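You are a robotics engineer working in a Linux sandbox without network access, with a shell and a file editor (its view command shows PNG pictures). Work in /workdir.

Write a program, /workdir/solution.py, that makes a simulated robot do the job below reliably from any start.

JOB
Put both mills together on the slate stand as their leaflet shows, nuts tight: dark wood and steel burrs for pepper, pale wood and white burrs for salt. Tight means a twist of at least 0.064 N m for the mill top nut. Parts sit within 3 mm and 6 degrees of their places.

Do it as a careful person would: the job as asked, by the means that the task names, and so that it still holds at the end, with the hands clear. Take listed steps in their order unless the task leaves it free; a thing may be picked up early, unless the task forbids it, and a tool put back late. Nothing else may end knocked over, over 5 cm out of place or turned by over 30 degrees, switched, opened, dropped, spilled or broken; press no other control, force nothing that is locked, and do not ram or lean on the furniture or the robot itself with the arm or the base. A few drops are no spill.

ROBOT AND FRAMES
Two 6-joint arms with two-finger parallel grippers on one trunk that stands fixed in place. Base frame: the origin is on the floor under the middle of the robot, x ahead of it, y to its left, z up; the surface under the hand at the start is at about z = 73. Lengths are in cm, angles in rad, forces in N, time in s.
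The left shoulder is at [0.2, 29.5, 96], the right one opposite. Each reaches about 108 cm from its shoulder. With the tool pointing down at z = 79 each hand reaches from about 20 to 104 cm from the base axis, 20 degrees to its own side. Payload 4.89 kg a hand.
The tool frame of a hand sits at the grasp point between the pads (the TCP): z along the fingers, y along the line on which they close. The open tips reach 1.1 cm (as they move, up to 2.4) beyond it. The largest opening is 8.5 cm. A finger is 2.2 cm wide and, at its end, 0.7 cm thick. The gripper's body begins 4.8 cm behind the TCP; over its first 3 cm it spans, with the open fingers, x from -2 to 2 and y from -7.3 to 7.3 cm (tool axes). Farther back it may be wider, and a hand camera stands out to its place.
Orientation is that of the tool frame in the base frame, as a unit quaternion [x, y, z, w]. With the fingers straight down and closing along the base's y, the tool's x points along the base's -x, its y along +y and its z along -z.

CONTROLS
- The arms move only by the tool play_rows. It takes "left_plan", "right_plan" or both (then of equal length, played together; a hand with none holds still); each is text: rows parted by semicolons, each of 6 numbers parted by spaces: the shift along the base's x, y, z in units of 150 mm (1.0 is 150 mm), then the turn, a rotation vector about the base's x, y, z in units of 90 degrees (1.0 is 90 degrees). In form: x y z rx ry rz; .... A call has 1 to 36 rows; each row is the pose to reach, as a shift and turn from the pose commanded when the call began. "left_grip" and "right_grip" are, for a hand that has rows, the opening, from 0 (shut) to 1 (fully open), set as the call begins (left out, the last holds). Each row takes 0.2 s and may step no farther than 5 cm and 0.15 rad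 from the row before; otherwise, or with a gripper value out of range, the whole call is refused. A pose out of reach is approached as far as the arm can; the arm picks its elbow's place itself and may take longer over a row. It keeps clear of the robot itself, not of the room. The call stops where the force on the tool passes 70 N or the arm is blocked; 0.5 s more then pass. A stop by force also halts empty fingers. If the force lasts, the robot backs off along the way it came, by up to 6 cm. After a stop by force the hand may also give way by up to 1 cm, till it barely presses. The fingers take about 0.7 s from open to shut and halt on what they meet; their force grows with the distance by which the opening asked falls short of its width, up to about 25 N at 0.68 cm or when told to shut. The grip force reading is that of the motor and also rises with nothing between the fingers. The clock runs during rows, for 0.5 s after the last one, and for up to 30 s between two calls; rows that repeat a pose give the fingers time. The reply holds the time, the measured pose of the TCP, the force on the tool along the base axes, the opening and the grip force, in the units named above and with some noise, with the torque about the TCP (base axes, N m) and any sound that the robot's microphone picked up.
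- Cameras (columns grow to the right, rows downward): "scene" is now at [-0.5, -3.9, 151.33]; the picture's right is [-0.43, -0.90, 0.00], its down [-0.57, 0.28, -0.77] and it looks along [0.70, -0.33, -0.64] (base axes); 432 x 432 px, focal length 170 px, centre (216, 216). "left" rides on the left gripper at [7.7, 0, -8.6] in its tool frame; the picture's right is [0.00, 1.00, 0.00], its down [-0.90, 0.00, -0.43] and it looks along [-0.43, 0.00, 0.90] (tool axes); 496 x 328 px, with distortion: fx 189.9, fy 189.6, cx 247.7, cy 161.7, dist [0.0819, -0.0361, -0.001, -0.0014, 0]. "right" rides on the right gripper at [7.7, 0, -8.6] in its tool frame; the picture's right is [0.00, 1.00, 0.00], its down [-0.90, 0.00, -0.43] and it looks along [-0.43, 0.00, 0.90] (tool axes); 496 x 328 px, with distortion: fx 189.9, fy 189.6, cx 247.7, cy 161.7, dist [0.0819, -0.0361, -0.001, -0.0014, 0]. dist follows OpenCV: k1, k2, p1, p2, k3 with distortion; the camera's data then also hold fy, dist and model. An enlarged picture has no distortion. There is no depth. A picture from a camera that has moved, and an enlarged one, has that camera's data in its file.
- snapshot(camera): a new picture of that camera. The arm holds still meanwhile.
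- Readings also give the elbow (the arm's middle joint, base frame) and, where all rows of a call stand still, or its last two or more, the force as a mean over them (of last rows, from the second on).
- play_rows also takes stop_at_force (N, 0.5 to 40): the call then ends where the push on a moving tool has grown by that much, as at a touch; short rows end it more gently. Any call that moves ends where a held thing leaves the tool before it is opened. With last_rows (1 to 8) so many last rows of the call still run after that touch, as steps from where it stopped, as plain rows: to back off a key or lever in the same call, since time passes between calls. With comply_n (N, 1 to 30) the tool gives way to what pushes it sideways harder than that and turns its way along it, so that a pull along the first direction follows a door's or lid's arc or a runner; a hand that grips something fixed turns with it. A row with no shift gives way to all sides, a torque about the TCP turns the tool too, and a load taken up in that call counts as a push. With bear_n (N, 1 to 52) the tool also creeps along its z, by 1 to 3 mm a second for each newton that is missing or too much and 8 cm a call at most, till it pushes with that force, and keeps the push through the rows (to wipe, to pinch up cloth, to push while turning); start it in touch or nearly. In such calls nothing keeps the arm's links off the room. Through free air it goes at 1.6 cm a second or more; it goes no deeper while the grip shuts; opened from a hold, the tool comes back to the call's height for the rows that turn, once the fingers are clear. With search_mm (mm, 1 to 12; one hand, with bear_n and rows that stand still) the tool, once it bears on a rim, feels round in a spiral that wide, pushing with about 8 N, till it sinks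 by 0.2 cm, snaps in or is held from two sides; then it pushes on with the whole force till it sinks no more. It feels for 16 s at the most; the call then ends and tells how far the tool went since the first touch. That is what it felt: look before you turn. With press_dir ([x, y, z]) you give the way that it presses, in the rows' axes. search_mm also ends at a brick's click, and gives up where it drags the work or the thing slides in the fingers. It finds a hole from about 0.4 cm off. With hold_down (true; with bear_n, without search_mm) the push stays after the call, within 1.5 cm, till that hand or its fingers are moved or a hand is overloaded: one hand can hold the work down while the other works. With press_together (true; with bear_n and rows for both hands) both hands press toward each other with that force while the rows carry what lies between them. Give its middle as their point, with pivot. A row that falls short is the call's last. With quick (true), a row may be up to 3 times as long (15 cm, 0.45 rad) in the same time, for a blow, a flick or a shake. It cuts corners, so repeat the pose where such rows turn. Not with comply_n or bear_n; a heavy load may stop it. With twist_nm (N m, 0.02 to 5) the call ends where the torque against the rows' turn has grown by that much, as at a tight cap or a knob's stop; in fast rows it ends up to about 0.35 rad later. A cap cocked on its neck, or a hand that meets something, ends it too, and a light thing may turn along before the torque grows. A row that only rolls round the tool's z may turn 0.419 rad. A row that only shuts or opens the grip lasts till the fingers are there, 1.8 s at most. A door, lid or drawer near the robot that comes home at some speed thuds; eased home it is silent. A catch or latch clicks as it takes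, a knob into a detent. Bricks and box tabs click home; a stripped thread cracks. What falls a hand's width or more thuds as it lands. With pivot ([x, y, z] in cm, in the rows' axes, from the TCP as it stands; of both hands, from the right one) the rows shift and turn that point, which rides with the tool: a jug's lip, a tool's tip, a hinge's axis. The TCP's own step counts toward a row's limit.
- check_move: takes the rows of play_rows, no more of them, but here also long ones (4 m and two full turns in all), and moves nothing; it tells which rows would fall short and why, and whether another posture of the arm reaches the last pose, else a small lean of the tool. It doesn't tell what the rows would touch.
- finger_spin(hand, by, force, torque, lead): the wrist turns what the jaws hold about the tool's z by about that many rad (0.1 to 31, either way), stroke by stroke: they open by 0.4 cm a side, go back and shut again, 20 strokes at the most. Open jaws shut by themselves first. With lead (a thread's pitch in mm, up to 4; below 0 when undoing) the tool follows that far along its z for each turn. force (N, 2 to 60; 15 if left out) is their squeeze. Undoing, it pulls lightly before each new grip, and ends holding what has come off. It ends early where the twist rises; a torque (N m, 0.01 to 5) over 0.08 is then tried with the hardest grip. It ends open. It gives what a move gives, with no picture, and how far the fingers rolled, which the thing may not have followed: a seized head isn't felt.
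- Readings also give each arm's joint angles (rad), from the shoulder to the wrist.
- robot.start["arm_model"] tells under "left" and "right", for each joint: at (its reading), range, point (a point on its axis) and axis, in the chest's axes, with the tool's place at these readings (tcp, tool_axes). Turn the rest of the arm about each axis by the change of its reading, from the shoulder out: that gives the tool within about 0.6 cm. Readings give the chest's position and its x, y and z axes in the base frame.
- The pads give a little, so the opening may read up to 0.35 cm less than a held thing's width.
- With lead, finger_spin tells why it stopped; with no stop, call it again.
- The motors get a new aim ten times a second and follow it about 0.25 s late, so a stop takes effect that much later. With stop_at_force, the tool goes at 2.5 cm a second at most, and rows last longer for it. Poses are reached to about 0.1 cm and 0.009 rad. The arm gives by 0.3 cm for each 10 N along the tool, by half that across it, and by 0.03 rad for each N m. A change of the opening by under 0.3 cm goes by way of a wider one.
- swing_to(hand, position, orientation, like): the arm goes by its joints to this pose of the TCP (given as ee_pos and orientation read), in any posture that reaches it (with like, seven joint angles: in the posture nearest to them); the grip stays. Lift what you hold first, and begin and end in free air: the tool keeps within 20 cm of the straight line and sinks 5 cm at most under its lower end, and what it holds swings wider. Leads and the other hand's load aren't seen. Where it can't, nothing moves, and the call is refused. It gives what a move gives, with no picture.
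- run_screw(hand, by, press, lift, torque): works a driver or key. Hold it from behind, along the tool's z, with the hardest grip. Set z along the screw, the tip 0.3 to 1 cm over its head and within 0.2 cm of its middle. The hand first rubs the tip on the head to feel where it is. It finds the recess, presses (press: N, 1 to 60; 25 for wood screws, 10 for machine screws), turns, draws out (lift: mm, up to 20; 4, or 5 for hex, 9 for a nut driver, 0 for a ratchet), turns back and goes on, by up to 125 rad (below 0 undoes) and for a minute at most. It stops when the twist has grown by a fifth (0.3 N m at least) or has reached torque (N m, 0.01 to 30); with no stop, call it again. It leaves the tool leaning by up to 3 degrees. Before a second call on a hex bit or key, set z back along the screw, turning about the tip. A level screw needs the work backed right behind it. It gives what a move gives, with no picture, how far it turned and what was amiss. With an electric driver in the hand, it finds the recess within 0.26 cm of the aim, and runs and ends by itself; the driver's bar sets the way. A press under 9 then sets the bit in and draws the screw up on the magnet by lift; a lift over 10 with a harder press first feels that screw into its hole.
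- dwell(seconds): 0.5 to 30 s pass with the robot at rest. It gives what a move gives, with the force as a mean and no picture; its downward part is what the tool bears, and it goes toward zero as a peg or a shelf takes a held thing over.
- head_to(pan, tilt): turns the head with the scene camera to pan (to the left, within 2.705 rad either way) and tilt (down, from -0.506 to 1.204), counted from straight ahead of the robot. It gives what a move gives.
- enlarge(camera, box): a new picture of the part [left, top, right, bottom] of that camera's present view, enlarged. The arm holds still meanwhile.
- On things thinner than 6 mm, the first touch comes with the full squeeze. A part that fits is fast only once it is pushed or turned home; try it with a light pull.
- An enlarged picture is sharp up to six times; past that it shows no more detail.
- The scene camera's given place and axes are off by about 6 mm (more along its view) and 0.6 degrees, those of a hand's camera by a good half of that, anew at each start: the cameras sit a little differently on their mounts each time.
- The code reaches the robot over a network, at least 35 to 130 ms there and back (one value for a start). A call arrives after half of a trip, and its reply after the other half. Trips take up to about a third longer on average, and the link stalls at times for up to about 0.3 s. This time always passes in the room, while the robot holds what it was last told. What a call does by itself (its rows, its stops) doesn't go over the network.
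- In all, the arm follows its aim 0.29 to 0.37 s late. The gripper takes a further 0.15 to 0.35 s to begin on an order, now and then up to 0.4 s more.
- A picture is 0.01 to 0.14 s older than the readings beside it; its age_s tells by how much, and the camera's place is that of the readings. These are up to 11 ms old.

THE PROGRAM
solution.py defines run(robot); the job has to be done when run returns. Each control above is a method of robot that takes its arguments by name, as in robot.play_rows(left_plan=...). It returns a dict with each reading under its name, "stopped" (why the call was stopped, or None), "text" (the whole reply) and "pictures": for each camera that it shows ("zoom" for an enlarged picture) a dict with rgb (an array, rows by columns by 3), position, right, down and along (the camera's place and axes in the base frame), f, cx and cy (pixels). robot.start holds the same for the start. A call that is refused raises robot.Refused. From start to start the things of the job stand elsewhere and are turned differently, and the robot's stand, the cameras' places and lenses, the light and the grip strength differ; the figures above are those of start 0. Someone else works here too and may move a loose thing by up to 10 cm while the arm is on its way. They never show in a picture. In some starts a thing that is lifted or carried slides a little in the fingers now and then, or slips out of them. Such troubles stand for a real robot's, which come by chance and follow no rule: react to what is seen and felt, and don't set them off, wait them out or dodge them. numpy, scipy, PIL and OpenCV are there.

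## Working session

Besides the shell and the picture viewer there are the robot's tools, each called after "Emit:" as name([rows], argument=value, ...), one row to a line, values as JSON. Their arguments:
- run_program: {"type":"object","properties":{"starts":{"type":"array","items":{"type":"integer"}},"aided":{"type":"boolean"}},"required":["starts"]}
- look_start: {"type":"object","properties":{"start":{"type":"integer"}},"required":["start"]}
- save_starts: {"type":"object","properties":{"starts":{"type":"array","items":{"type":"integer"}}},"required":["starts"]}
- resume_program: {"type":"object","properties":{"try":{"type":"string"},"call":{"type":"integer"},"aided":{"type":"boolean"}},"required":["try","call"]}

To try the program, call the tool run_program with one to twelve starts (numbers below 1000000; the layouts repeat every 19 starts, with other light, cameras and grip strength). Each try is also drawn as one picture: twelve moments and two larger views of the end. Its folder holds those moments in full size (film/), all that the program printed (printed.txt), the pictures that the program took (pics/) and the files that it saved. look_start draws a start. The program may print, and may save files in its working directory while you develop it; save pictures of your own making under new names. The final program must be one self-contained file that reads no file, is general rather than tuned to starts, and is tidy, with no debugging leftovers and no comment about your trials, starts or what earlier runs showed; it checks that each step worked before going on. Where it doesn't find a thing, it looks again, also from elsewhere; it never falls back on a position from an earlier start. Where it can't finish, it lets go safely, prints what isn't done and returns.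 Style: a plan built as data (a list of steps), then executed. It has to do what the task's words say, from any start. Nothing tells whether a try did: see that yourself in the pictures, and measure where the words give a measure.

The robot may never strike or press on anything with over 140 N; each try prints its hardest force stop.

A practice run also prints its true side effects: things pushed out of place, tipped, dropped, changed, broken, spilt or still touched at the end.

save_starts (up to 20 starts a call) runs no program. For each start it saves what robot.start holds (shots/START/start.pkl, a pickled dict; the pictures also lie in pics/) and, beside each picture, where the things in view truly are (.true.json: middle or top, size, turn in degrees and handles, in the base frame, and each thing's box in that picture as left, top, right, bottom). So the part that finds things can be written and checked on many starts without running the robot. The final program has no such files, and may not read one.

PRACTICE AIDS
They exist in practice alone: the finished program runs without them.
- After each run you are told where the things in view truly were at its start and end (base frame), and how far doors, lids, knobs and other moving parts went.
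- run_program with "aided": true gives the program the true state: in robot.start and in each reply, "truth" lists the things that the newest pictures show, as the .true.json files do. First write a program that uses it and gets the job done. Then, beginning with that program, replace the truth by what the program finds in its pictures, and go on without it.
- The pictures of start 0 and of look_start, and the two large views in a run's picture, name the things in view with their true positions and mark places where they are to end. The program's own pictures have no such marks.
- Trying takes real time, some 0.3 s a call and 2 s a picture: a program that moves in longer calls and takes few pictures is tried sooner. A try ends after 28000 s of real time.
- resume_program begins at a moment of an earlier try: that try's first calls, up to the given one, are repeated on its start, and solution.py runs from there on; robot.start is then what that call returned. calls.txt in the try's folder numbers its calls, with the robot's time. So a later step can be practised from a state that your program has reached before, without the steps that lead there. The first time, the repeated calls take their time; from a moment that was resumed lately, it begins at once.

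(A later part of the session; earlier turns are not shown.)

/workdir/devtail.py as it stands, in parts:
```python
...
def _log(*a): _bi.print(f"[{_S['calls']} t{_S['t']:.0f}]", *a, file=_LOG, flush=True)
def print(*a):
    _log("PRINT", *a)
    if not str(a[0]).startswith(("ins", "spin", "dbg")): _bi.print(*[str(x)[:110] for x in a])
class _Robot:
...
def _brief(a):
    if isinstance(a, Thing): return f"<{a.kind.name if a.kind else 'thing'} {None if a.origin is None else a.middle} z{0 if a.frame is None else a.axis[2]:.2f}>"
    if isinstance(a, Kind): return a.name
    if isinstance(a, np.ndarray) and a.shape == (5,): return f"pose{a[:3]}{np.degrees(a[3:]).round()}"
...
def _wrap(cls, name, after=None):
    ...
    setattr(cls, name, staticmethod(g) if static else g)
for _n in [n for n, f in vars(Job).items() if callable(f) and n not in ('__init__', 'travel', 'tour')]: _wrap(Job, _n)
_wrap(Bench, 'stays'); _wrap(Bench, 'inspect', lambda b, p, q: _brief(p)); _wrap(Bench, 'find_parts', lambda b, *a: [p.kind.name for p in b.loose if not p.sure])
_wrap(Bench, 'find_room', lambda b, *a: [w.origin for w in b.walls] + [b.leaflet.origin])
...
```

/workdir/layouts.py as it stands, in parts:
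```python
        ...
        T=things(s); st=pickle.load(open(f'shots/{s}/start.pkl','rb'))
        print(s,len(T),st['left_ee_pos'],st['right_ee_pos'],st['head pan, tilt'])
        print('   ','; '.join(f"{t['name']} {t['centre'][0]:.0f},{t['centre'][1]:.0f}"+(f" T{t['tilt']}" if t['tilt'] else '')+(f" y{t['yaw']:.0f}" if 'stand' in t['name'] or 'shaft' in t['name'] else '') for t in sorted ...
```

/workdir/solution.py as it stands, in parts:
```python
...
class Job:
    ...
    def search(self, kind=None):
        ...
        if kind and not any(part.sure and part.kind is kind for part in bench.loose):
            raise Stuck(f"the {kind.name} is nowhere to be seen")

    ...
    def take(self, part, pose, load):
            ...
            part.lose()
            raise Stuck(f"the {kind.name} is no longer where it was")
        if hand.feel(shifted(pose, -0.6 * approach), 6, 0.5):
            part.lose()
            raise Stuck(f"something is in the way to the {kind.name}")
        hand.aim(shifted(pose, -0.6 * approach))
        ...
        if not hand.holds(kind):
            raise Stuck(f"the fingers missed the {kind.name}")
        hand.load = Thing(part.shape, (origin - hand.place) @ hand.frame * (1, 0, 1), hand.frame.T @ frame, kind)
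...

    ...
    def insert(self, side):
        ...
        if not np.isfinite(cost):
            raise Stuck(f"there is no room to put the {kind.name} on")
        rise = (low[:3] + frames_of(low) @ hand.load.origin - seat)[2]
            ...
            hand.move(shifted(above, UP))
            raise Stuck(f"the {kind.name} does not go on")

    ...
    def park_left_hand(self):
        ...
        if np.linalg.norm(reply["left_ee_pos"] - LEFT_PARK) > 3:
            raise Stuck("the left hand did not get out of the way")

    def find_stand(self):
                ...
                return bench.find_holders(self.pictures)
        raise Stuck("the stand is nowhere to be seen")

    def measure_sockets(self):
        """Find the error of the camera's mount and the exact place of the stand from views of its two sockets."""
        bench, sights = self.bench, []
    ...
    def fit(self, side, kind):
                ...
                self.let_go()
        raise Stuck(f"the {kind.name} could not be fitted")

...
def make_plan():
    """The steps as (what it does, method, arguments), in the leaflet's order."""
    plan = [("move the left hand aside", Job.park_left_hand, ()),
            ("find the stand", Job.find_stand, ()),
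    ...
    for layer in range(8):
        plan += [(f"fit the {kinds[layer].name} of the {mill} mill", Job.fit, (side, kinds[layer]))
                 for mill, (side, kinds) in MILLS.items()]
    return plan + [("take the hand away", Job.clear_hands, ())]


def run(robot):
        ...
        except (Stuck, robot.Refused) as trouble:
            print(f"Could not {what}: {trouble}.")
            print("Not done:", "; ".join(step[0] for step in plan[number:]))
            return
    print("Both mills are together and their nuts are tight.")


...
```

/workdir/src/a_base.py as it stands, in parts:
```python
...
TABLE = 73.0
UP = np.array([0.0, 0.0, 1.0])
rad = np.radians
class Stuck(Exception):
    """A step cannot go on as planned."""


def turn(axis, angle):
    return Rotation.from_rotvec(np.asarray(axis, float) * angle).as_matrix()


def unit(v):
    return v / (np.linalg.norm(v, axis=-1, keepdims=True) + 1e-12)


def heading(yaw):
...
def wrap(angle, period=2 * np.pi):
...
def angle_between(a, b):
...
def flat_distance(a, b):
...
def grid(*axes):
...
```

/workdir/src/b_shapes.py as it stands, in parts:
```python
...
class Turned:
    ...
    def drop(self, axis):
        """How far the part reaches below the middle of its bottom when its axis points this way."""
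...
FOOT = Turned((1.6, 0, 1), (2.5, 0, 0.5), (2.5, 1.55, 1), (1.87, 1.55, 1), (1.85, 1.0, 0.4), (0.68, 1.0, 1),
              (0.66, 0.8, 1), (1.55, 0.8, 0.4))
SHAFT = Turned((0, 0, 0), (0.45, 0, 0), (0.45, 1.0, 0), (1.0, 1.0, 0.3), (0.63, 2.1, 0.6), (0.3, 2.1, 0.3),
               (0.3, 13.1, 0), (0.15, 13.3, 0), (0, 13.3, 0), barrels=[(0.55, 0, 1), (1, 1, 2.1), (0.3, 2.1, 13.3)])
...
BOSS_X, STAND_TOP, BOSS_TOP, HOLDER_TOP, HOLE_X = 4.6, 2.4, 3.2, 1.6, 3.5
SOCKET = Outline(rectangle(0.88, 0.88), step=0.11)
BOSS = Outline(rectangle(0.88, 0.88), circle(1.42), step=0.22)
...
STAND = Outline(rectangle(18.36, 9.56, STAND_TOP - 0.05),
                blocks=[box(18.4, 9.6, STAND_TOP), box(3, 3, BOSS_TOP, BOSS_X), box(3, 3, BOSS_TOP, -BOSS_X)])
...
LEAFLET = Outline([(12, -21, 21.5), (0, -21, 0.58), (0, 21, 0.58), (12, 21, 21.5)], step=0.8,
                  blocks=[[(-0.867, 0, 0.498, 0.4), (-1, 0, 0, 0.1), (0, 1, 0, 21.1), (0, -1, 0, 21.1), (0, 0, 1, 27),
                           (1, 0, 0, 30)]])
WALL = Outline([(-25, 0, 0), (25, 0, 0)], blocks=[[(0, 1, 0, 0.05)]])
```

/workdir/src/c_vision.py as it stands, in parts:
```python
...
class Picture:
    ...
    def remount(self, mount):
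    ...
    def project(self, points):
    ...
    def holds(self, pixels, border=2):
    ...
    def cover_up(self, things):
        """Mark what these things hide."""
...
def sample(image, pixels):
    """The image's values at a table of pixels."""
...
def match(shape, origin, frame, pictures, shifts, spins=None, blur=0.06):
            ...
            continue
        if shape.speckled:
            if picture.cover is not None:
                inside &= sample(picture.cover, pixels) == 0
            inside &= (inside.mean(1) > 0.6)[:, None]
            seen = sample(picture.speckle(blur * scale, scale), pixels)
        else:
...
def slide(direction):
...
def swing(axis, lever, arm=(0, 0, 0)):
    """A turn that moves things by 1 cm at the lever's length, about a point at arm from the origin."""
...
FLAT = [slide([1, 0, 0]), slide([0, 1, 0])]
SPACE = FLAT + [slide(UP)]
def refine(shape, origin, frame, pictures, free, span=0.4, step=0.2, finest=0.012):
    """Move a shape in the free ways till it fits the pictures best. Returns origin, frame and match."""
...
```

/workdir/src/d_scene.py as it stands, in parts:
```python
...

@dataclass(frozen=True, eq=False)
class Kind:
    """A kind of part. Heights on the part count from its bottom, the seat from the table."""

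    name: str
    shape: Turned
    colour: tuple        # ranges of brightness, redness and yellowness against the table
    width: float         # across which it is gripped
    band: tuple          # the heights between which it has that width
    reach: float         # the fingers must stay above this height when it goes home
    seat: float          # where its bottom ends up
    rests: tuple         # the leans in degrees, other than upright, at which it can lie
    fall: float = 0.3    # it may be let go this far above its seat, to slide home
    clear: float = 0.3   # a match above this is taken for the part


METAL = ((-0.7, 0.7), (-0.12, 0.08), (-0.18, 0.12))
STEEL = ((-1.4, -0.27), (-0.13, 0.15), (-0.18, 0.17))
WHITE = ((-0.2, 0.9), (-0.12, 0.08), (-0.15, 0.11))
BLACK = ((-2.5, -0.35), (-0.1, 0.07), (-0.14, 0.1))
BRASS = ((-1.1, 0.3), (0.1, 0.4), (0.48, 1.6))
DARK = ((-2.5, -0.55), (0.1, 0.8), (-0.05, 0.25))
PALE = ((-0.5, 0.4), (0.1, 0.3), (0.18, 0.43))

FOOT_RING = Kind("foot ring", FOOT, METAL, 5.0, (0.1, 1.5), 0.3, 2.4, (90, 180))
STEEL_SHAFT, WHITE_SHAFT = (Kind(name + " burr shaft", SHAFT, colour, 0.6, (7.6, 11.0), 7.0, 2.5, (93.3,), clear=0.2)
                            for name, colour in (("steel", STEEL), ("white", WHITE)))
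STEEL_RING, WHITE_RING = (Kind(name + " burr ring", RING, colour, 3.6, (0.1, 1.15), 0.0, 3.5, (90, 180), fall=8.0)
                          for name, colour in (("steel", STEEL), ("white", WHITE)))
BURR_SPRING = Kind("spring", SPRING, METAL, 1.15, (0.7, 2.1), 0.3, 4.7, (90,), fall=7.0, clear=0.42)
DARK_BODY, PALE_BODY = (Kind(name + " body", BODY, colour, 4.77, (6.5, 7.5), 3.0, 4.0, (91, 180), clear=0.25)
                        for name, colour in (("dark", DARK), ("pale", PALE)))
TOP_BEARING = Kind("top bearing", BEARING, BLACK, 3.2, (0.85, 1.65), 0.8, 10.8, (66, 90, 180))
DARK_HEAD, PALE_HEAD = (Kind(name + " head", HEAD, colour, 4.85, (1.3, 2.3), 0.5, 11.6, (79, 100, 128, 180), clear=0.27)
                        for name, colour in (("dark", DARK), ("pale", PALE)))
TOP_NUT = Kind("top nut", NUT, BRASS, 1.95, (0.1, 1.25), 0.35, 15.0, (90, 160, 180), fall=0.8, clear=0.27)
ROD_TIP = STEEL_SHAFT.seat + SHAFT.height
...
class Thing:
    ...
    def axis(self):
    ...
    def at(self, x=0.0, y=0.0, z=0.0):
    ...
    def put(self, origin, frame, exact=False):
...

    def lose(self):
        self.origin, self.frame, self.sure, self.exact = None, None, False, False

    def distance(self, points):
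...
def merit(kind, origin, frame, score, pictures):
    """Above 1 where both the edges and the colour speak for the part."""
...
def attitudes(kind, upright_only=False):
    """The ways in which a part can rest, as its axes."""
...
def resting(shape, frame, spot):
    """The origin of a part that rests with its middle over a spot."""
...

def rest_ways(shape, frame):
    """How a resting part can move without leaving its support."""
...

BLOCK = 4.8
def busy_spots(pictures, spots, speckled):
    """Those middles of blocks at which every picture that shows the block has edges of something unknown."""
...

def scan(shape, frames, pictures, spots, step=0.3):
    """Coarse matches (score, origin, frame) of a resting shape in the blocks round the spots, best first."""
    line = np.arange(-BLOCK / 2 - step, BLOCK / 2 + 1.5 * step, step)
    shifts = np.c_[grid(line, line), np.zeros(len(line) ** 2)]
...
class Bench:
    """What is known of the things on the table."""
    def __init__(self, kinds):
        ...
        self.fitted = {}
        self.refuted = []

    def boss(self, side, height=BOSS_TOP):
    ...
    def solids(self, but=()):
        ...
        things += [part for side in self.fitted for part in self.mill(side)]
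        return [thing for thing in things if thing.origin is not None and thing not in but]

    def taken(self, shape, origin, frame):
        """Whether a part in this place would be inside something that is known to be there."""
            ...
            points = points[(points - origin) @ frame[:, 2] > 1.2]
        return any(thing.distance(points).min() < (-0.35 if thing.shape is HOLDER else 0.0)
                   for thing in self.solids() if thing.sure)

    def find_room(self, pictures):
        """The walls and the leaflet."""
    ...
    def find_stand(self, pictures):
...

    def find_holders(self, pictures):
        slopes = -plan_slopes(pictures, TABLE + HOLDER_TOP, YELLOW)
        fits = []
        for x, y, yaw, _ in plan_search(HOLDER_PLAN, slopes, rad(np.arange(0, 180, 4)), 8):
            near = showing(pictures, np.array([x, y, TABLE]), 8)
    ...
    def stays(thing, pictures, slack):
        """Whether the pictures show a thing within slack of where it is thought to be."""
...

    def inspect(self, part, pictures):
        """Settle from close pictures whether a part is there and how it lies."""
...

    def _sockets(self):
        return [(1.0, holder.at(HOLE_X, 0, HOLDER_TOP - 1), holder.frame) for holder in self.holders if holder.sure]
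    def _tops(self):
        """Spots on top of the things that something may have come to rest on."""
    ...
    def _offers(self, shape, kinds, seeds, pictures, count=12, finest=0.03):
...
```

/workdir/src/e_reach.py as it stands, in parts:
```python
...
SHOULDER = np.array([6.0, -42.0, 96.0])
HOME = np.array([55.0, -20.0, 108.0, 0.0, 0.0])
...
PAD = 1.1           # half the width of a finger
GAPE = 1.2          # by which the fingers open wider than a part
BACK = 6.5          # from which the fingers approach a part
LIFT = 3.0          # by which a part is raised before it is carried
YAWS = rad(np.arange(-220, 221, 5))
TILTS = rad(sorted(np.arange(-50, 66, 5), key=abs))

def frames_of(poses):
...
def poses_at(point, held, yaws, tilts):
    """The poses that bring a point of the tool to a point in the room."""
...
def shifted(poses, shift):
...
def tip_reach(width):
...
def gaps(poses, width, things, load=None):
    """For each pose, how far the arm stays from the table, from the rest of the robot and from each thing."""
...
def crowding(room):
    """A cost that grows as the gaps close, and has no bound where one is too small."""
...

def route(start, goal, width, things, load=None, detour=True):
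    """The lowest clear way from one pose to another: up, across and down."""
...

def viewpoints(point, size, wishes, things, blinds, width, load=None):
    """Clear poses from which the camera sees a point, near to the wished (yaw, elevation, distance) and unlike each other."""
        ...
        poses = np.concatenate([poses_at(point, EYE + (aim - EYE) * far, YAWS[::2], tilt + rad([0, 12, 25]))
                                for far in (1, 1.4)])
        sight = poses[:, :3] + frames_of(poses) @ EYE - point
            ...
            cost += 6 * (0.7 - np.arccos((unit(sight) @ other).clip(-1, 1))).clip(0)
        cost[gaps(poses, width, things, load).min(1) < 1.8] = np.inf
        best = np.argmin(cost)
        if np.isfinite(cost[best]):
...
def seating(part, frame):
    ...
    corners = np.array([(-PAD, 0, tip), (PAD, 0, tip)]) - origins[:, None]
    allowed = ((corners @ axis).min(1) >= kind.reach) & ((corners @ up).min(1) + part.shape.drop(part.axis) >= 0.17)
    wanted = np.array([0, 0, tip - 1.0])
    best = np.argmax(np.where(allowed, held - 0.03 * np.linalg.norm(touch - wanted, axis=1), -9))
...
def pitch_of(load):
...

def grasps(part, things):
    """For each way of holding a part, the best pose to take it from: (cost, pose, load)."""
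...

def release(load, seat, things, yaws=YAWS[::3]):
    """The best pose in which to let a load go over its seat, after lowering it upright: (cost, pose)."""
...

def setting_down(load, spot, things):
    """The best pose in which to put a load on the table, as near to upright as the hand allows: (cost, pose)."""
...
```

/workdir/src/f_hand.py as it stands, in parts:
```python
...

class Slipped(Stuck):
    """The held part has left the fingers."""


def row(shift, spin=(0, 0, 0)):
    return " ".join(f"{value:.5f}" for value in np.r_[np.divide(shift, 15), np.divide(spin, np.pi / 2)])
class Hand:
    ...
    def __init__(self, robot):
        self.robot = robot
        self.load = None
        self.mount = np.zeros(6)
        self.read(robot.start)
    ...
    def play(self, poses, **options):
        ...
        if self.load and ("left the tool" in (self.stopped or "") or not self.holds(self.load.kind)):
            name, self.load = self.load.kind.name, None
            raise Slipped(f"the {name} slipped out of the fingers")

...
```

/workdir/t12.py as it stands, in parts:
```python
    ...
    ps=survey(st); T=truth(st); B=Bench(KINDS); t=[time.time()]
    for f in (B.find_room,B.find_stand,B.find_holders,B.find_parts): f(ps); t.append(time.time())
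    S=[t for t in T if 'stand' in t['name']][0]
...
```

View /workdir/pics/a.png

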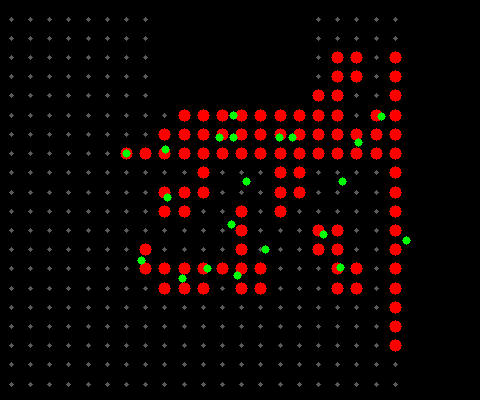

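```bash
cd /workdir && export OMP_NUM_THREADS=1; python - <<'E'
s=open('src/c_vision.py').read()
s=s.replace('''        if shape.speckled:
            if picture.cover is not None:
                inside &= sample(picture.cover, pixels) == 0
''','''        if picture.cover is not None:
            inside &= sample(picture.cover, pixels) == 0
        if shape.speckled:
''')
open('src/c_vision.py','w').write(s)

s=open('src/d_scene.py').read()
s=s.replace('''    def lose(self):
        self.origin, self.frame, self.sure, self.exact = None, None, False, False
''','''    def lose(self):
        self.sure = self.exact = False
''')
s=s.replace("return [thing for thing in things if thing.origin is not None and thing not in but]","return [thing for thing in things if thing.sure and thing not in but]")
s=s.replace('''else 0.0)
                   for thing in self.solids() if thing.sure)''','''else 0.0) for thing in self.solids())''')
s=s.replace('''def scan(shape, frames, pictures, spots, step=0.3):
    """Coarse matches (score, origin, frame) of a resting shape in the blocks round the spots, best first."""
''','''def scan(shape, frames, pictures, spots):
    """Coarse matches (score, origin, frame) of a resting shape in the blocks round the spots, best first."""
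    step = 0.48 if len(frames) > 1 and max(shape.radius, shape.height / 2) > 2 else 0.3
''')
s=s.replace('''def rest_ways(shape, frame):''','''def all_ways(shape, frame):
    """How a part can move, apart from turning about its own axis."""
    lever, arm = max(shape.radius, shape.height / 2), frame[:, 2] * shape.height / 2
    return SPACE + [swing(frame[:, k], lever, arm) for k in (0, 1)]


def rest_ways(shape, frame):''')
s=s.replace("        self.refuted = []\n","")
a=s.index("    def inspect(self"); b=s.index("    def _sockets")
s=s[:a]+'''    def review(self, pictures):
        """Forget the things that are no longer where they were."""
        for thing in [self.stand, *self.holders, *self.loose]:
            if thing.sure and not self.stays(thing, pictures, 0.35):
                thing.lose()

    def inspect(self, part, pictures):
        """Settle from close pictures whether a part is there and how it lies."""
        kind, shape, seeds = part.kind, part.shape, [(1.0, part.origin, part.frame)]
        part.lose()
        if shape is not SHAFT or part.axis[2] < 0.99:
            support = np.r_[part.middle[:2], part.origin[2] - shape.drop(part.axis)]
            seeds += scan(shape, attitudes(kind), pictures, [support])
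        offers = self._offers(shape, [kind], seeds, pictures, 6, 0.01)
        if not offers:
            return
        worth, _, origin, frame = max(offers, key=lambda offer: offer[0])
        if not shape.speckled and (worth < 1.4 or abs(frame[2, 2]) < 0.99):
            ways = all_ways(shape, frame)
            askew = refine(shape, *refine(shape, origin, frame, pictures, ways, 0.6, 0.3, 0.1)[:2], pictures, ways, 0.16, 0.08)
            if merit(kind, *askew, pictures) > 1.25 * worth:
                worth, (origin, frame, _) = merit(kind, *askew, pictures), askew
        if worth > 1.0:
            part.put(origin, frame, exact=True)

    def propose(self, pictures, least):
        """Give places to the lost parts, batch by batch, in the likeliest attitudes and places first.

        The caller looks at each batch from nearby; a part that it loses again gets the next best place."""
        table = grid(np.arange(20, 112, BLOCK), np.arange(-82, 36, BLOCK), [TABLE])
        for thing in self.solids():
            if thing.shape in (WALL, LEAFLET):
                table = table[thing.distance(table + 3 * UP) > -1]
        passes = [("upright", np.inf, False)]
        passes += itertools.product(("lying", "on top"), (14,), (False, True))
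        passes += itertools.product(("lying", "on top"), (np.inf,), (False, True))
        for how, radius, speckled in passes:
            missing = [part for part in self.loose if not part.sure and part.shape.speckled == speckled
                       and (radius == np.inf or part.origin is not None)]
            offers = self._search(missing, how, radius, table, pictures) if missing else []
            offers = [offer for offer in offers if offer[0] > least * (1.0 if how == "lying" else 1.15)]
            while batch := self._accept(missing, offers):
                yield batch

    def _search(self, parts, how, radius, table, pictures):
        for picture in pictures:
            picture.cover_up([] if how == "on top" else self.solids(self.walls + self.holders))
        spots = self._tops() if how == "on top" else busy_spots(pictures, table, parts[0].shape.speckled)
        offers = []
        for shape in dict.fromkeys(part.shape for part in parts):
            alike = [part for part in parts if part.shape is shape]
            near = [spot for spot in spots if radius == np.inf or any(flat_distance(spot, part.middle) < radius for part in alike)]
            seeds = self._sockets() if shape is SHAFT else []
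            seeds += scan(shape, attitudes(alike[0].kind, how == "upright"), pictures, near)
            offers += self._offers(shape, dict.fromkeys(part.kind for part in alike), seeds, pictures)
        for picture in pictures:
            picture.cover = None
        return sorted(offers, key=lambda offer: -offer[0])

    def _accept(self, parts, offers):
        """Give each lost part its best offer, and strike the offers at that place from the list."""
        batch = []
        for offer in list(offers):
            _, kind, origin, frame = offer
            part = next((part for part in parts if part.kind is kind and not part.sure), None)
            if part and not self.taken(kind.shape, origin, frame):
                part.put(origin, frame)
                batch.append(part)
        offers[:] = [(worth, kind, origin, frame) for worth, kind, origin, frame in offers if not any(
            kind is part.kind and flat_distance(Thing(kind.shape, origin, frame).middle, part.middle) < 1.5 for part in batch)]
        return batch

'''+s[b:]
s=s.replace("        for offer in list(offers):\n            _, kind, origin, frame = offer\n","        for _, kind, origin, frame in offers:\n")
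open('src/d_scene.py','w').write(s)

s=open('src/e_reach.py').read()
a=s.index("def route("); b=s.index("def viewpoints")
s=s[:a]+'''def route(start, goal, width, things, load=None):
    """The lowest clear way from one pose to another: up, across and down, if need be by way of the table's middle."""
    needed = np.minimum(gaps(np.array([start, goal]), width, things, load).min(0) - 0.1, 1.5)
    for detour, top in itertools.product((0, 0.3, 1), np.arange(min(start[2], goal[2]), 120, 1.5)):
        ends = [shifted(pose, UP * max(top - pose[2], 0)) for pose in (start, goal)]
        inner = [shifted(pose, detour * (HOME[:3] - pose[:3]) * (1, 1, 0)) for pose in ends if detour]
        corners = [start, ends[0], *inner, ends[1], goal]
        legs = (np.linspace(a, b, int(np.linalg.norm((b - a) * (1, 1, 1, 15, 15)) / 0.7) + 2)
                for a, b in itertools.pairwise(corners))
        if all((gaps(leg, width, things, load) >= needed).all() for leg in legs):
            return corners[1:]
    raise Stuck("there is no clear way for the hand")


'''+s[b:]
s=s.replace("for far in (1, 1.4)])","for far in (1, 1.4, 1.9)])")
s=s.replace('''        cost[gaps(poses, width, things, load).min(1) < 1.8] = np.inf
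''','''        room = gaps(poses, width, things, load)
        cost[(room.min(1) < 1.8) | (room[:, 0] < 8.3)] = np.inf
''')
s=s.replace('''    allowed = ((corners @ axis).min(1) >= kind.reach) & ((corners @ up).min(1) + part.shape.drop(part.axis) >= 0.17)
    wanted = np.array([0, 0, tip - 1.0])''','''    allowed = (corners @ up).min(1) + part.shape.drop(part.axis) >= 0.17
    if -axis[2] > np.cos(STEEPEST):
        allowed &= (corners @ axis).min(1) >= kind.reach
    wanted = np.array([0, 0, tip - 2.0])''')
s=s.replace("TILTS = rad(","STEEPEST = rad(76)  # the largest tilt with which a part is put on a mill\nTILTS = rad(")
a=s.index("def grasps("); b=s.index("def release(")
s=s[:a]+'''@dataclass
class Grasp:
    cost: float
    part: Thing
    load: Thing
    pose: np.ndarray
    back: np.ndarray  # the direction from which the fingers come


def grasps(part, things):
    """For each way of holding a part, the best way of taking it so."""
    kind, others = part.kind, [thing for thing in things if thing is not part]
    level = abs(part.axis[2]) > 0.995
    sides = [YAWS] if level else [np.arctan2(part.axis[1], part.axis[0]) + np.pi * np.array(k) for k in ((0, -2, 2), (-1, 1))]
    for tilt, yaws in itertools.product(TILTS, sides):
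        load, held = seating(part, frames_of(np.r_[0, 0, 0, yaws[0], tilt]))
        if held < 0.25:
            continue
        poses = poses_at(part.origin, load.origin, yaws, tilt)
        room = gaps(poses, kind.width, others)
        poses, cost = poses[room.min(1) > 0.1], 0.3 * crowding(room[room.min(1) > 0.1])
        if not len(poses):
            continue
        backs = np.stack([-frames_of(poses)[..., 2], np.tile(UP, (len(poses), 1))])
        ways = shifted(poses[:, None], backs[:, :, None] * np.linspace(0, BACK, 5)[:, None])
        room = gaps(ways, kind.width + GAPE, things)[..., 1:]
        cost = cost + crowding(room.min(2)) + 0.08 * np.abs(poses[:, 3]) + np.array([[0], [0.3]])
        cost[:, room[1, :, :3].min((1, 2)) < 0.05] = np.inf
        way, best = np.unravel_index(np.argmin(cost), cost.shape)
        if np.isfinite(cost[way, best]):
            load.frame = frames_of(poses[best]).T @ part.frame
            yield Grasp(cost[way, best] + 2 * abs(tilt) + 0.4 / held, part, load, poses[best], backs[way, best])


'''+s[b:]
a=s.index("def setting_down(")
s=s[:a]+'''def free_spot(near, things):
    """A place on the table, close by and easy to reach, with room all round."""
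    spots = grid(np.arange(42, 76, 2.0), np.arange(-42, 9, 2.0), [TABLE])
    room = np.min([np.minimum(thing.distance(spots + UP), thing.distance(spots + 9 * UP) - 4) for thing in things], 0)
    return spots[np.argmax(room.clip(None, 11) - 0.08 * np.linalg.norm(spots - near, axis=1))]


def setting_down(load, spot, things):
    """The best pose in which to put a load on the table, as near to upright as the hand allows: (cost, pose)."""
    lean = rad(load.kind.rests[0]) if load.shape is SHAFT else 0.0
    poses = poses_at(spot, load.middle, YAWS[::3], TILTS)
    frames, width = frames_of(poses), load.kind.width
    axes = frames @ load.axis
    rest = np.array([load.shape.drop(axis) + axis[2] * load.shape.height / 2 for axis in axes])
    tips = poses[:, 2] + frames[:, 2, 2] * tip_reach(width) - PAD * np.abs(frames[:, 2, 0])
    poses[:, 2] += np.maximum(rest, TABLE + 0.16 - tips)
    lift = shifted(poses[:, None], np.linspace(0, LIFT, 2)[:, None] * UP)
    room = np.minimum(*(gaps(lift, opening, things) for opening in (width, width + GAPE)))
    cost = crowding(room.min(1)) + 0.08 * np.abs(poses[:, 3]) + 6 * np.abs(np.arccos(axes[:, 2].clip(-1, 1)) - lean)
    best = np.argmin(cost)
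    return cost[best], poses[best]
'''
open('src/e_reach.py','w').write(s)
E
cat > src/g_job.py <<'E'


# ---------------------------------------------------------------- the job

MILLS = {
    "pepper": (-1, [FOOT_RING, STEEL_SHAFT, STEEL_RING, BURR_SPRING, DARK_BODY, TOP_BEARING, DARK_HEAD, TOP_NUT]),
    "salt": (1, [FOOT_RING, WHITE_SHAFT, WHITE_RING, BURR_SPRING, PALE_BODY, TOP_BEARING, PALE_HEAD, TOP_NUT]),
}
LEFT_PARK = np.array([40.0, 52.0, 108.0])
TILES = [[u, v, u + 156, v + 103] for v in (0, 85) for u in (22, 170, 318)]
STATIONS = [  # sets of poses (x, y, z, and yaw and tilt in degrees) from which the whole table is seen
    [(42, -30, 111, 0, 0), (60, -30, 111, 0, 0), (78, -30, 111, 0, -10), (78, -2, 111, 0, -10), (60, -2, 111, 0, 0),
     (42, -2, 111, 0, 0)],
    [(38, -16, 107, 0, 8), (50, -42, 107, -80, 0), (80, -40, 108, -60, -8), (74, -16, 107, 0, 0), (74, 8, 107, 70, 0),
     (48, 8, 107, 85, 0), (58, -18, 104, -90, 10)],
]
ROUNDS = [(STATIONS[0], 1.0), (STATIONS[1], 0.85), (STATIONS[0], 0.65), (STATIONS[1], 0.65)]  # and the least merit
NUDGES = [(0, 0), (0.18, 0), (-0.18, 0), (0, 0.15), (0, -0.15), (0.36, 0), (-0.36, 0)]  # tried where a part does not enter
TWIST = 0.1  # N m


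class Job:
    def __init__(self, robot):
        self.robot = robot
        self.hand = Hand(robot)
        self.bench = Bench([kind for _, kinds in MILLS.values() for kind in kinds])
        self.bench.fitted = {side: [] for side, _ in MILLS.values()}
        self.chance = np.random.default_rng(0)

    # ------------------------------------------------ moving and looking

    def travel(self, goal):
        hand = self.hand
        for corner in route(hand.pose, goal, hand.width, self.bench.solids(), hand.load):
            hand.move(corner)

    def tour(self, point, size, wishes, subjects):
        """Visit poses that show a point; things at the places of the subjects are not taken to hide it."""
        hand, things = self.hand, self.bench.solids()
        bearing = np.arctan2(*(point - SHOULDER)[1::-1])
        wishes = [(bearing + rad(yaw), rad(elevation), distance) for yaw, elevation, distance in wishes]
        blinds = [thing for thing in things if all(flat_distance(thing.origin, s.origin) > 0.5 for s in subjects)]
        poses = viewpoints(point, size, wishes, things, blinds, hand.width)
        for pose in sorted(poses, key=lambda pose: pose[3], reverse=hand.pose[3] > np.mean([p[3] for p in poses])):
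            self.travel(pose)
            yield

    def close_up(self, thing, elevation, border, subjects=()):
        """Two pictures of a thing from nearby, from different sides."""
        point, size = thing.middle, max(thing.shape.radius, thing.shape.height / 2)
        wishes = [(yaw, elevation, 18 + size) for yaw in (40, -40)]
        return [self.hand.picture(point, size + border) for _ in self.tour(point, size, wishes, [thing, *subjects])]

    def examine(self, part):
        self.bench.inspect(part, self.close_up(part, 52, 2.2))

    def photograph_table(self, stations):
        hand, pictures = self.hand, []
        hand.move(np.r_[hand.place[:2], max(hand.place[2], TABLE + ROD_TIP + 8), hand.pose[3:]])
        hand.grip(8.5)
        for x, y, z, yaw, tilt in stations:
            self.travel(np.array([x, y, z, rad(yaw), rad(tilt)]))
            pictures += [hand.enlarge(box) for box in TILES]
        return pictures

    def calibrate(self, wishes):
        """Find the error of the camera's mount and the exact place of the stand from views of its two sockets."""
        bench, stand, sights = self.bench, self.bench.stand, []
        for _ in self.tour(stand.at(z=BOSS_TOP), 5, wishes, [stand]):
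            for side in bench.fitted:
                picture = self.hand.picture(bench.boss(side), 3)
                origin = refine(BOSS, bench.boss(side), stand.frame, [picture], FLAT, 1.5, finest=0.06)[0]
                origin, _, score = refine(SOCKET, origin, stand.frame, [picture], FLAT, 0.08, 0.04, 0.004)
                if score > 0.4:
                    sights.append((picture, side, picture.project(origin)[0]))

        def misses(guess):
            mount, middle, yaw = guess[:6], guess[6:9], guess[9]
            found = []
            for picture, side, pixel in sights:
                picture.remount(mount)
                place, depth = picture.project(middle + side * BOSS_X * heading(yaw))
                found += list((place - pixel) * depth / picture.f / 0.01)
            return np.r_[found, mount[:3] / 0.3, mount[3:] / 0.006, (middle[2] - TABLE - BOSS_TOP) / 0.03]

        fit = least_squares(misses, np.r_[np.zeros(6), stand.at(z=BOSS_TOP), stand.yaw], loss="soft_l1")
        if (np.abs(fit.fun[:2 * len(sights)]).reshape(-1, 2).max(1) < 6).sum() >= 7:
            self.hand.mount = fit.x[:6]
            stand.put(np.r_[fit.x[6:8], TABLE], turn(UP, fit.x[9]), exact=True)

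    def measure_stand(self):
        stand = self.bench.stand
        wishes = [(-75, 60, 30), (-35, 48, 38), (0, 85, 29), (25, 50, 36), (70, 60, 30)]
        if not any(self.bench.fitted.values()):
            self.calibrate(wishes)
        else:
            point = stand.at(z=STAND_TOP)
            pictures = [self.hand.picture(point, 10) for _ in self.tour(point, 5, wishes, [stand])]
            origin, frame, score = refine(STAND, stand.origin, stand.frame, pictures, FLAT + [swing(UP, 8)], 0.45, 0.15)
            stand.put(origin, frame, exact=score > 0.25)
        if not stand.exact:
            stand.lose()

    def survey(self, kind=None):
        """Find out where everything is. After the last round, the stand and a part of this kind have to do."""
        bench = self.bench
        for stations, least in ROUNDS:
            pictures = self.photograph_table(stations)
            bench.review(pictures)
            if not bench.stand.sure:
                bench.find_room(pictures)
                bench.find_stand(pictures)
                if bench.stand.sure:
                    self.measure_stand()
                if not bench.stand.sure:
                    continue
                for picture in pictures:
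                    picture.remount(self.hand.mount)
                bench.find_room(pictures)
            bench.find_holders(pictures)
            for batch in bench.propose(pictures, least):
                while batch:
                    batch.sort(key=lambda part: -flat_distance(part.origin, self.hand.place))
                    self.examine(batch.pop())
            if all(part.sure for part in bench.loose):
                return
        if not bench.stand.sure:
            raise Lost("the stand is nowhere to be seen")
        if kind and not any(part.sure and part.kind is kind for part in bench.loose):
            raise Lost(f"the {kind.name} is nowhere to be seen")

    # ------------------------------------------------ taking and putting

    def best(self, options, ending, doubt):
        """The grasp that costs least together with its ending. Doubt lets others win where the best has failed."""
        least, chosen = np.inf, None
        for grasp in sorted(options, key=lambda grasp: grasp.cost):
            if grasp.cost < least:
                total = grasp.cost + ending(grasp)[0] + self.chance.uniform(0, doubt)
                least, chosen = (total, grasp) if total < least else (least, chosen)
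        return chosen

    def choose(self, kind, seat, doubt):
        """A grasp with which a part of this kind can go to its seat; failing that, one that helps toward it.

        Returns the grasp and whether it is of the first sort."""
        bench = self.bench
        parts = [part for part in bench.loose if part.sure and part.kind is kind]
        options = [grasp for part in parts for grasp in grasps(part, bench.solids())]
        direct = [grasp for grasp in options if abs(pitch_of(grasp.load)) < (rad(2) if kind is TOP_NUT else STEEPEST)]
        grasp = self.best(direct, lambda grasp: release(grasp.load, seat, bench.solids([grasp.part])), doubt)
        if grasp:
            return grasp, True
        neighbours = [part for part in bench.loose if part.sure and part.kind is not kind and part.shape is not SHAFT
                      and min(flat_distance(part.middle, other.middle) for other in parts) < 9]
        options = options or [grasp for part in neighbours for grasp in grasps(part, bench.solids())]

        def ending(grasp):
            things = bench.solids([grasp.part])
            return setting_down(grasp.load, free_spot(grasp.part.middle, things), things)

        grasp = self.best(options, ending, doubt)
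        if not grasp:
            raise Lost(f"the fingers cannot get at the {kind.name}")
        return grasp, False

    def take(self, grasp):
        hand, part, kind = self.hand, grasp.part, grasp.part.kind
        self.travel(shifted(grasp.pose, BACK * grasp.back))
        hand.grip(kind.width + GAPE)
        part.lose()
        if not self.bench.stays(part, [hand.picture(part.middle, max(part.shape.radius, part.shape.height / 2) + 1.5)], 0.3):
            raise Stuck(f"the {kind.name} is no longer where it was")
        near = shifted(grasp.pose, 0.6 * grasp.back)
        if hand.feel(near, 6, 0.5):
            raise Stuck(f"something is in the way to the {kind.name}")
        hand.aim(near)
        hand.feel(grasp.pose, 6, 0.2)
        hand.grip(kind.width - (0.4 if kind is BURR_SPRING else 0.7))
        if not hand.holds(kind):
            raise Stuck(f"the fingers missed the {kind.name}")
        hand.load = Thing(part.shape, (part.origin - hand.place) @ hand.frame * (1, 0, 1), hand.frame.T @ part.frame, kind)
        hand.part = part
        self.look_at_load("taken")
        on_mill = any(flat_distance(part.middle, self.bench.boss(side)) < 1.5 for side in self.bench.fitted)
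        if hand.feel(shifted(grasp.pose, UP * (TABLE + ROD_TIP + 1 - part.origin[2] if on_mill else LIFT)), 12, 0.5):
            hand.grip(kind.width + GAPE)
            raise Stuck(f"the {kind.name} does not come up")

    def look_at_load(self, when):
        held = self.hand.carried()
        self.hand.picture(held.middle, max(held.shape.radius, held.shape.height / 2) + 0.8)

    def let_go(self):
        hand = self.hand
        hand.grip(hand.width + GAPE)
        hand.move(shifted(hand.pose, LIFT * UP))

    def set_down(self):
        """Put the held part on a free spot of the table, and see how it has come to rest."""
        hand, things = self.hand, self.bench.solids()
        cost, pose = setting_down(hand.load, free_spot(hand.place, things), things)
        if not np.isfinite(cost):
            raise Stuck(f"there is no room to put the {hand.load.kind.name} down")
        self.travel(shifted(pose, LIFT * UP))
        hand.feel(pose, 4)
        part, held = hand.part, hand.carried()
        self.let_go()
        frame = min(attitudes(part.kind), key=lambda frame: angle_between(frame[:, 2], held.axis))
        part.put(resting(part.shape, frame, np.r_[held.middle[:2], TABLE]), frame)
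        self.examine(part)

    def insert(self, side):
        """Lower the held part onto its mill, as far as the fingers can take it."""
        hand, bench = self.hand, self.bench
        kind, seat = hand.load.kind, bench.boss(side, hand.load.kind.seat)
        yaws, twists = YAWS[::3], [0]
        if kind.shape is SHAFT:
            square = np.arctan2(*(frames_of(np.r_[0, 0, 0, 0, pitch_of(hand.load)]) @ hand.load.frame)[1::-1, 0])
            yaws = wrap(bench.stand.yaw - square, np.pi / 2) + np.pi / 2 * np.arange(-2, 3)
            twists = rad([0, 11, -11, 22, -22, 33, -33, 45])
        cost, low = release(hand.load, seat, bench.solids(), yaws)
        if not np.isfinite(cost):
            raise Stuck(f"there is no room to put the {kind.name} on")
        rise = (low[:3] + frames_of(low) @ hand.load.origin - seat)[2]
        mouth = TABLE + (BOSS_TOP, FOOT_RING.seat + FOOT.height, ROD_TIP)[min(len(bench.fitted[side]), 2)] - seat[2]
        self.travel(shifted(low, UP * (mouth + 2 - rise)))
        self.look_at_load("hover")
        if not bench.stays(bench.stand, [hand.picture(bench.stand.at(z=STAND_TOP), 10)], 0.3):
            print("dbg stand not seen")
        for (along, across), twist in itertools.product(NUDGES, twists):
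            yaw = low[3] + twist
            spot = seat + turn(UP, yaw) @ (along, across, 0)
            above, goal = (poses_at(spot + UP * height, hand.load.origin, yaw, low[4])[0]
                           for height in (mouth + 0.4, rise if rise > 0.1 else -0.2))
            hand.move(above)
            hand.aim(above, hand.load.origin)
            touched = hand.feel(goal, *((3, 0.08) if kind is TOP_NUT else (5, 0.2)))
            left = hand.carried().origin[2] - seat[2]
            print("ins", kind.name, side, "rise", round(rise, 2), "left", round(left, 2), touched, np.degrees(low[3:]).round(), along, across, twist)
            if not touched or left < max(kind.fall, 0.45):
                return
            hand.feel(shifted(hand.pose, UP * (above[2] - hand.place[2])), 12, 0.5)
        hand.move(shifted(above, 1.6 * UP))
        raise Stuck(f"the {kind.name} does not go on")

    def screw(self):
        """Turn the held nut down. Tells whether the twist rose to that of a tight nut."""
        hand = self.hand
        hand.load = None
        for _ in range(5):
            hand.read(self.robot.finger_spin(hand="right", by=25, force=25, torque=TWIST, lead=1.0))
            if hand.stopped:
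                break
        return "twist" in (hand.stopped or "")

    def seated(self, part, side):
        """Whether a part is in its place on a mill. If it is only near that place, this is noted in the part."""
        bench, kind, shape = self.bench, part.kind, part.shape
        seat = Thing(shape, bench.boss(side, kind.seat), bench.stand.frame, kind)
        pictures = self.close_up(seat, 42, 1.5, [bench.stand])
        if shape.speckled:
            origin, frame, score = refine(shape, seat.origin, seat.frame, pictures, [slide(UP)], 0.45, 0.15, 0.03)
            print("dbg seated", kind.name, (origin - seat.origin).round(2), round(score, 2))
            return score > 0.15
        origin, frame, _ = refine(shape, seat.origin + 0.3 * UP, seat.frame, pictures, SPACE, (0.4, 0.4, 0.8), 0.2, 0.03)
        origin, frame, score = refine(shape, origin, frame, pictures, all_ways(shape, frame), 0.16, 0.08, 0.015)
        miss = Thing(shape, origin, frame).middle - seat.middle
        print("dbg seated", kind.name, miss.round(2), round(score, 2), round(np.degrees(angle_between(frame[:, 2], UP)), 1))
        if score < 0.26:
            return False
        if np.hypot(*miss[:2]) < 0.35 and abs(miss[2]) < 0.25 and angle_between(frame[:, 2], UP) < rad(7):
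            return True
        part.put(origin, frame, exact=True)
        return False

    # ------------------------------------------------ the steps

    def park_left_hand(self):
        place = np.array(self.robot.start["left_ee_pos"], float)
        count = int(np.linalg.norm(LEFT_PARK - place) / 3) + 2
        rows = [row((LEFT_PARK - place) * min(k / count, 1)) for k in range(1, count + 3)]
        reply = self.hand.read(self.robot.play_rows(left_plan="; ".join(rows)))
        if np.linalg.norm(reply["left_ee_pos"] - LEFT_PARK) > 3:
            raise Stuck("the left hand did not get out of the way")

    def fit(self, side, kind):
        bench, hand = self.bench, self.hand
        troubles, dropped = 0, None
        for _ in range(14):
            try:
                if hand.load:
                    self.set_down()
                if dropped and flat_distance(dropped.middle, bench.boss(side)) < 2 and self.seated(dropped, side):
                    part = dropped
                    break
                dropped = None
                if not bench.stand.sure or not all(part.sure for part in bench.loose if part.kind is kind):
                    self.survey(kind)
                grasp, direct = self.choose(kind, bench.boss(side, kind.seat), 0.4 * troubles)
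                part = grasp.part
                self.take(grasp)
                if direct:
                    self.insert(side)
                    tight = kind is not TOP_NUT or self.screw()
                    bench.fitted[side].append(kind)
                    try:
                        self.let_go()
                        if self.seated(part, side) and tight:
                            break
                    finally:
                        bench.fitted[side].pop()
                    raise Stuck(f"the {kind.name} is not in its place")
            except Lost:
                raise
            except Stuck as trouble:
                print(f"Trying again: {trouble}.")
                troubles += 1
                dropped = hand.part if isinstance(trouble, Slipped) and hand.part.kind is kind else None
                if not hand.load:
                    self.let_go()
        else:
            raise Stuck(f"the {kind.name} could not be fitted")
        bench.loose.remove(part)
        bench.fitted[side].append(kind)

    def clear_hands(self):
        self.travel(HOME)


def make_plan():
    """The steps as (what it does, method, arguments), in the leaflet's order."""
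    plan = [("move the left hand aside", Job.park_left_hand, ()),
            ("find the stand and the parts", Job.survey, ())]
    for layer in range(8):
        plan += [(f"fit the {kinds[layer].name} of the {mill} mill", Job.fit, (side, kinds[layer]))
                 for mill, (side, kinds) in MILLS.items()]
    return plan + [("take the hand away", Job.clear_hands, ())]


def run(robot):
    job, plan = Job(robot), make_plan()
    for number, (what, method, arguments) in enumerate(plan):
        try:
            method(job, *arguments)
        except (Stuck, robot.Refused) as trouble:
            print(f"Could not {what}: {trouble}.")
            print("Not done:", "; ".join(step[0] for step in plan[number:]))
            return
    print("Both mills are together and their nuts are tight.")
E
python - <<'E'
s=open('/workdir/src/f_hand.py').read()
s=s.replace('''class Slipped(Stuck):
    """The held part has left the fingers."""


''','')
s=s.replace("        self.load = None\n        self.mount","        self.part = self.load = None  # the part last taken, and how it sits in the tool while it is held\n        self.mount")
s=s.replace('''            name, self.load = self.load.kind.name, None
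            raise Slipped(f"the {name} slipped out of the fingers")''','''            held, self.load = self.carried(), None
            self.part.origin, self.part.frame = held.origin, held.frame
            raise Slipped(f"the {held.kind.name} slipped out of the fingers")''')
open('/workdir/src/f_hand.py','w').write(s)
s=open('/workdir/src/a_base.py').read()
s=s.replace('''    """A step cannot go on as planned."""
''','''    """A step cannot go on as planned."""


class Slipped(Stuck):
    """The held part has left the fingers."""


class Lost(Stuck):
    """Trying again would not help."""
''')
open('/workdir/src/a_base.py','w').write(s)
s=open('/workdir/src/d_scene.py').read()
s=s.replace('''    def find_holders(self, pictures):
''','''    def find_holders(self, pictures):
        if all(holder.sure for holder in self.holders):
            return
''')
open('/workdir/src/d_scene.py','w').write(s)
s=open('/workdir/t12.py').read()
s=s.replace("B.find_parts): f(ps)","lambda ps:[b for b in B.propose(ps,1.0)]): f(ps)")
open('/workdir/t12.py','w').write(s)
s=open('/workdir/devtail.py').read()
s=s.replace("_wrap(Bench, 'find_parts', lambda b, *a: [p.kind.name for p in b.loose if not p.sure])","_wrap(Bench, '_search'); _wrap(Bench, '_accept')")
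s=s.replace("('__init__', 'travel', 'tour')","('__init__', 'travel', 'tour', 'close_up', 'best')")
s=s.replace("    if isinstance(a, Kind)","    if isinstance(a, Grasp): return f'G[c{a.cost:.1f} {_brief(a.part)} {_brief(a.pose)} pitch{np.degrees(pitch_of(a.load)):.0f}]'\n    if isinstance(a, np.ndarray) and a.ndim == 2: return ''\n    if isinstance(a, Kind)")
s=s.replace("def print(*a):\n    _log(\"PRINT\", *a)\n    if not str(a[0]).startswith((\"ins\", \"spin\", \"dbg\")): _bi.print(*[str(x)[:110] for x in a])","def print(*a):\n    _log(\"PRINT\", *a)\n    if not str(a[0]).startswith((\"ins\", \"spin\", \"dbg\", \"Trying\", \"Not done\")): _bi.print(*[str(x)[:110] for x in a])")
open('/workdir/devtail.py','w').write(s)
E
(python t12.py 0 1 2 3 4 5 > /tmp/a.txt 2>&1 & python t12.py 6 7 8 9 10 11 > /tmp/b.txt 2>&1; wait); cat /tmp/a.txt /tmp/b.txt | sed 's/np.float64//; s/array//' | cut -c1-200
```

```text
0 t [ 3.  6.  3. 33.] walls [[62.1, -60.6]] leaf True stand (([-0.05,  0.05]), (0.5)) hold [90, -85]
     16 ['spring [55.7 13.2 73.6] d0.09 m1.30 z0.0', 'top nut [ 68.4 -49.8  73.8] d32.78 m2.07 z1.0']
1 t [ 3.  7.  4. 34.] walls [[57.3, -60.9]] leaf True stand (([-0.01,  0.02]), (0.3)) hold [90, -90]
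     16 ['spring [ 47.3 -12.4  74.1] d0.14 m1.22 z1.0', 'MISSING spring', 'top nut [ 65.  -36.1  73.8] d34.42 m1.94 z1.0']
2 t [ 4.  6.  2. 26.] walls [[55.8, -65.7]] leaf True stand (([-0.11, -0.04]), (-0.5)) hold [-90, 90]
     16 ['top nut [ 53.6 -30.4  73.8] d15.28 m1.90 z1.0']
3 t [ 3.  5.  3. 23.] walls [[74.1, -70.2]] leaf True stand (([0.08, 0.09]), (-0.2)) hold [86, -90]
     17 []
4 t [ 3.  6.  3. 23.] walls [[59.7, -60.9]] leaf True stand (([-0.09, -0.04]), (0.3)) hold [92, -90]
     17 []
5 t [ 4.  6.  4. 33.] walls [[57.0, -60.9], [99.6, -36.6]] leaf True stand (([-0.01, -0.05]), (-0.3)) hold [92, -82]
     17 []
6 t [ 4.  7.  3. 34.] walls [[57.9, -60.6]] leaf True stand (([0.03, 0.04]), (-0.0)) hold [90, -89]
     16 ['spring [ 73.8 -59.2  74.1] d0.13 m1.25 z1.0', 'top nut [ 43.1 -27.3  73.8] d9.47 m2.02 z1.0']
7 t [ 4.  6.  4. 25.] walls [[56.4, -65.7], [99.9, 21.9]] leaf True stand (([-0.19, -0.03]), (-0.5)) hold [-94, 90]
     16 ['top nut [ 57.8 -38.9  73.8] d31.45 m1.82 z1.0']
8 t [ 3.  6.  4. 27.] walls [[55.2, -65.7]] leaf True stand (([-0.04, -0.01]), (0.3)) hold [90, -86]
     16 ['spring [ 72.7 -36.5  74.1] d0.08 m1.20 z1.0', 'top nut [ 47.8 -60.8  73.8] d61.62 m2.21 z1.0']
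9 t [ 4.  6.  3. 21.] walls [[64.5, -75.3]] leaf True stand (([-0.1,  0.1]), (-0.3)) hold [-87, 91]
     16 ['top nut [ 60.3 -43.7  73.8] d42.60 m2.05 z1.0']
10 t [ 3.  5.  3. 30.] walls [[56.1, -65.7], [99.6, 15.6]] leaf True stand (([ 0.03, -0.06]), (0.4)) hold [86, -92]
     16 ['top nut [ 59.9 -42.7  73.8] d36.04 m2.08 z1.0']
11 t [ 4.  7.  4. 30.] walls [[57.0, -65.7], [99.3, 15.0]] leaf True stand (([-0.04, -0.  ]), (0.1)) hold [90, -90]
     16 ['top bearing [ 57.6 -37.6  73.8] d0.14 m1.26 z1.0', 'top nut [ 65.4 -37.2  73.8] d38.22 m1.65 z1.0']
```

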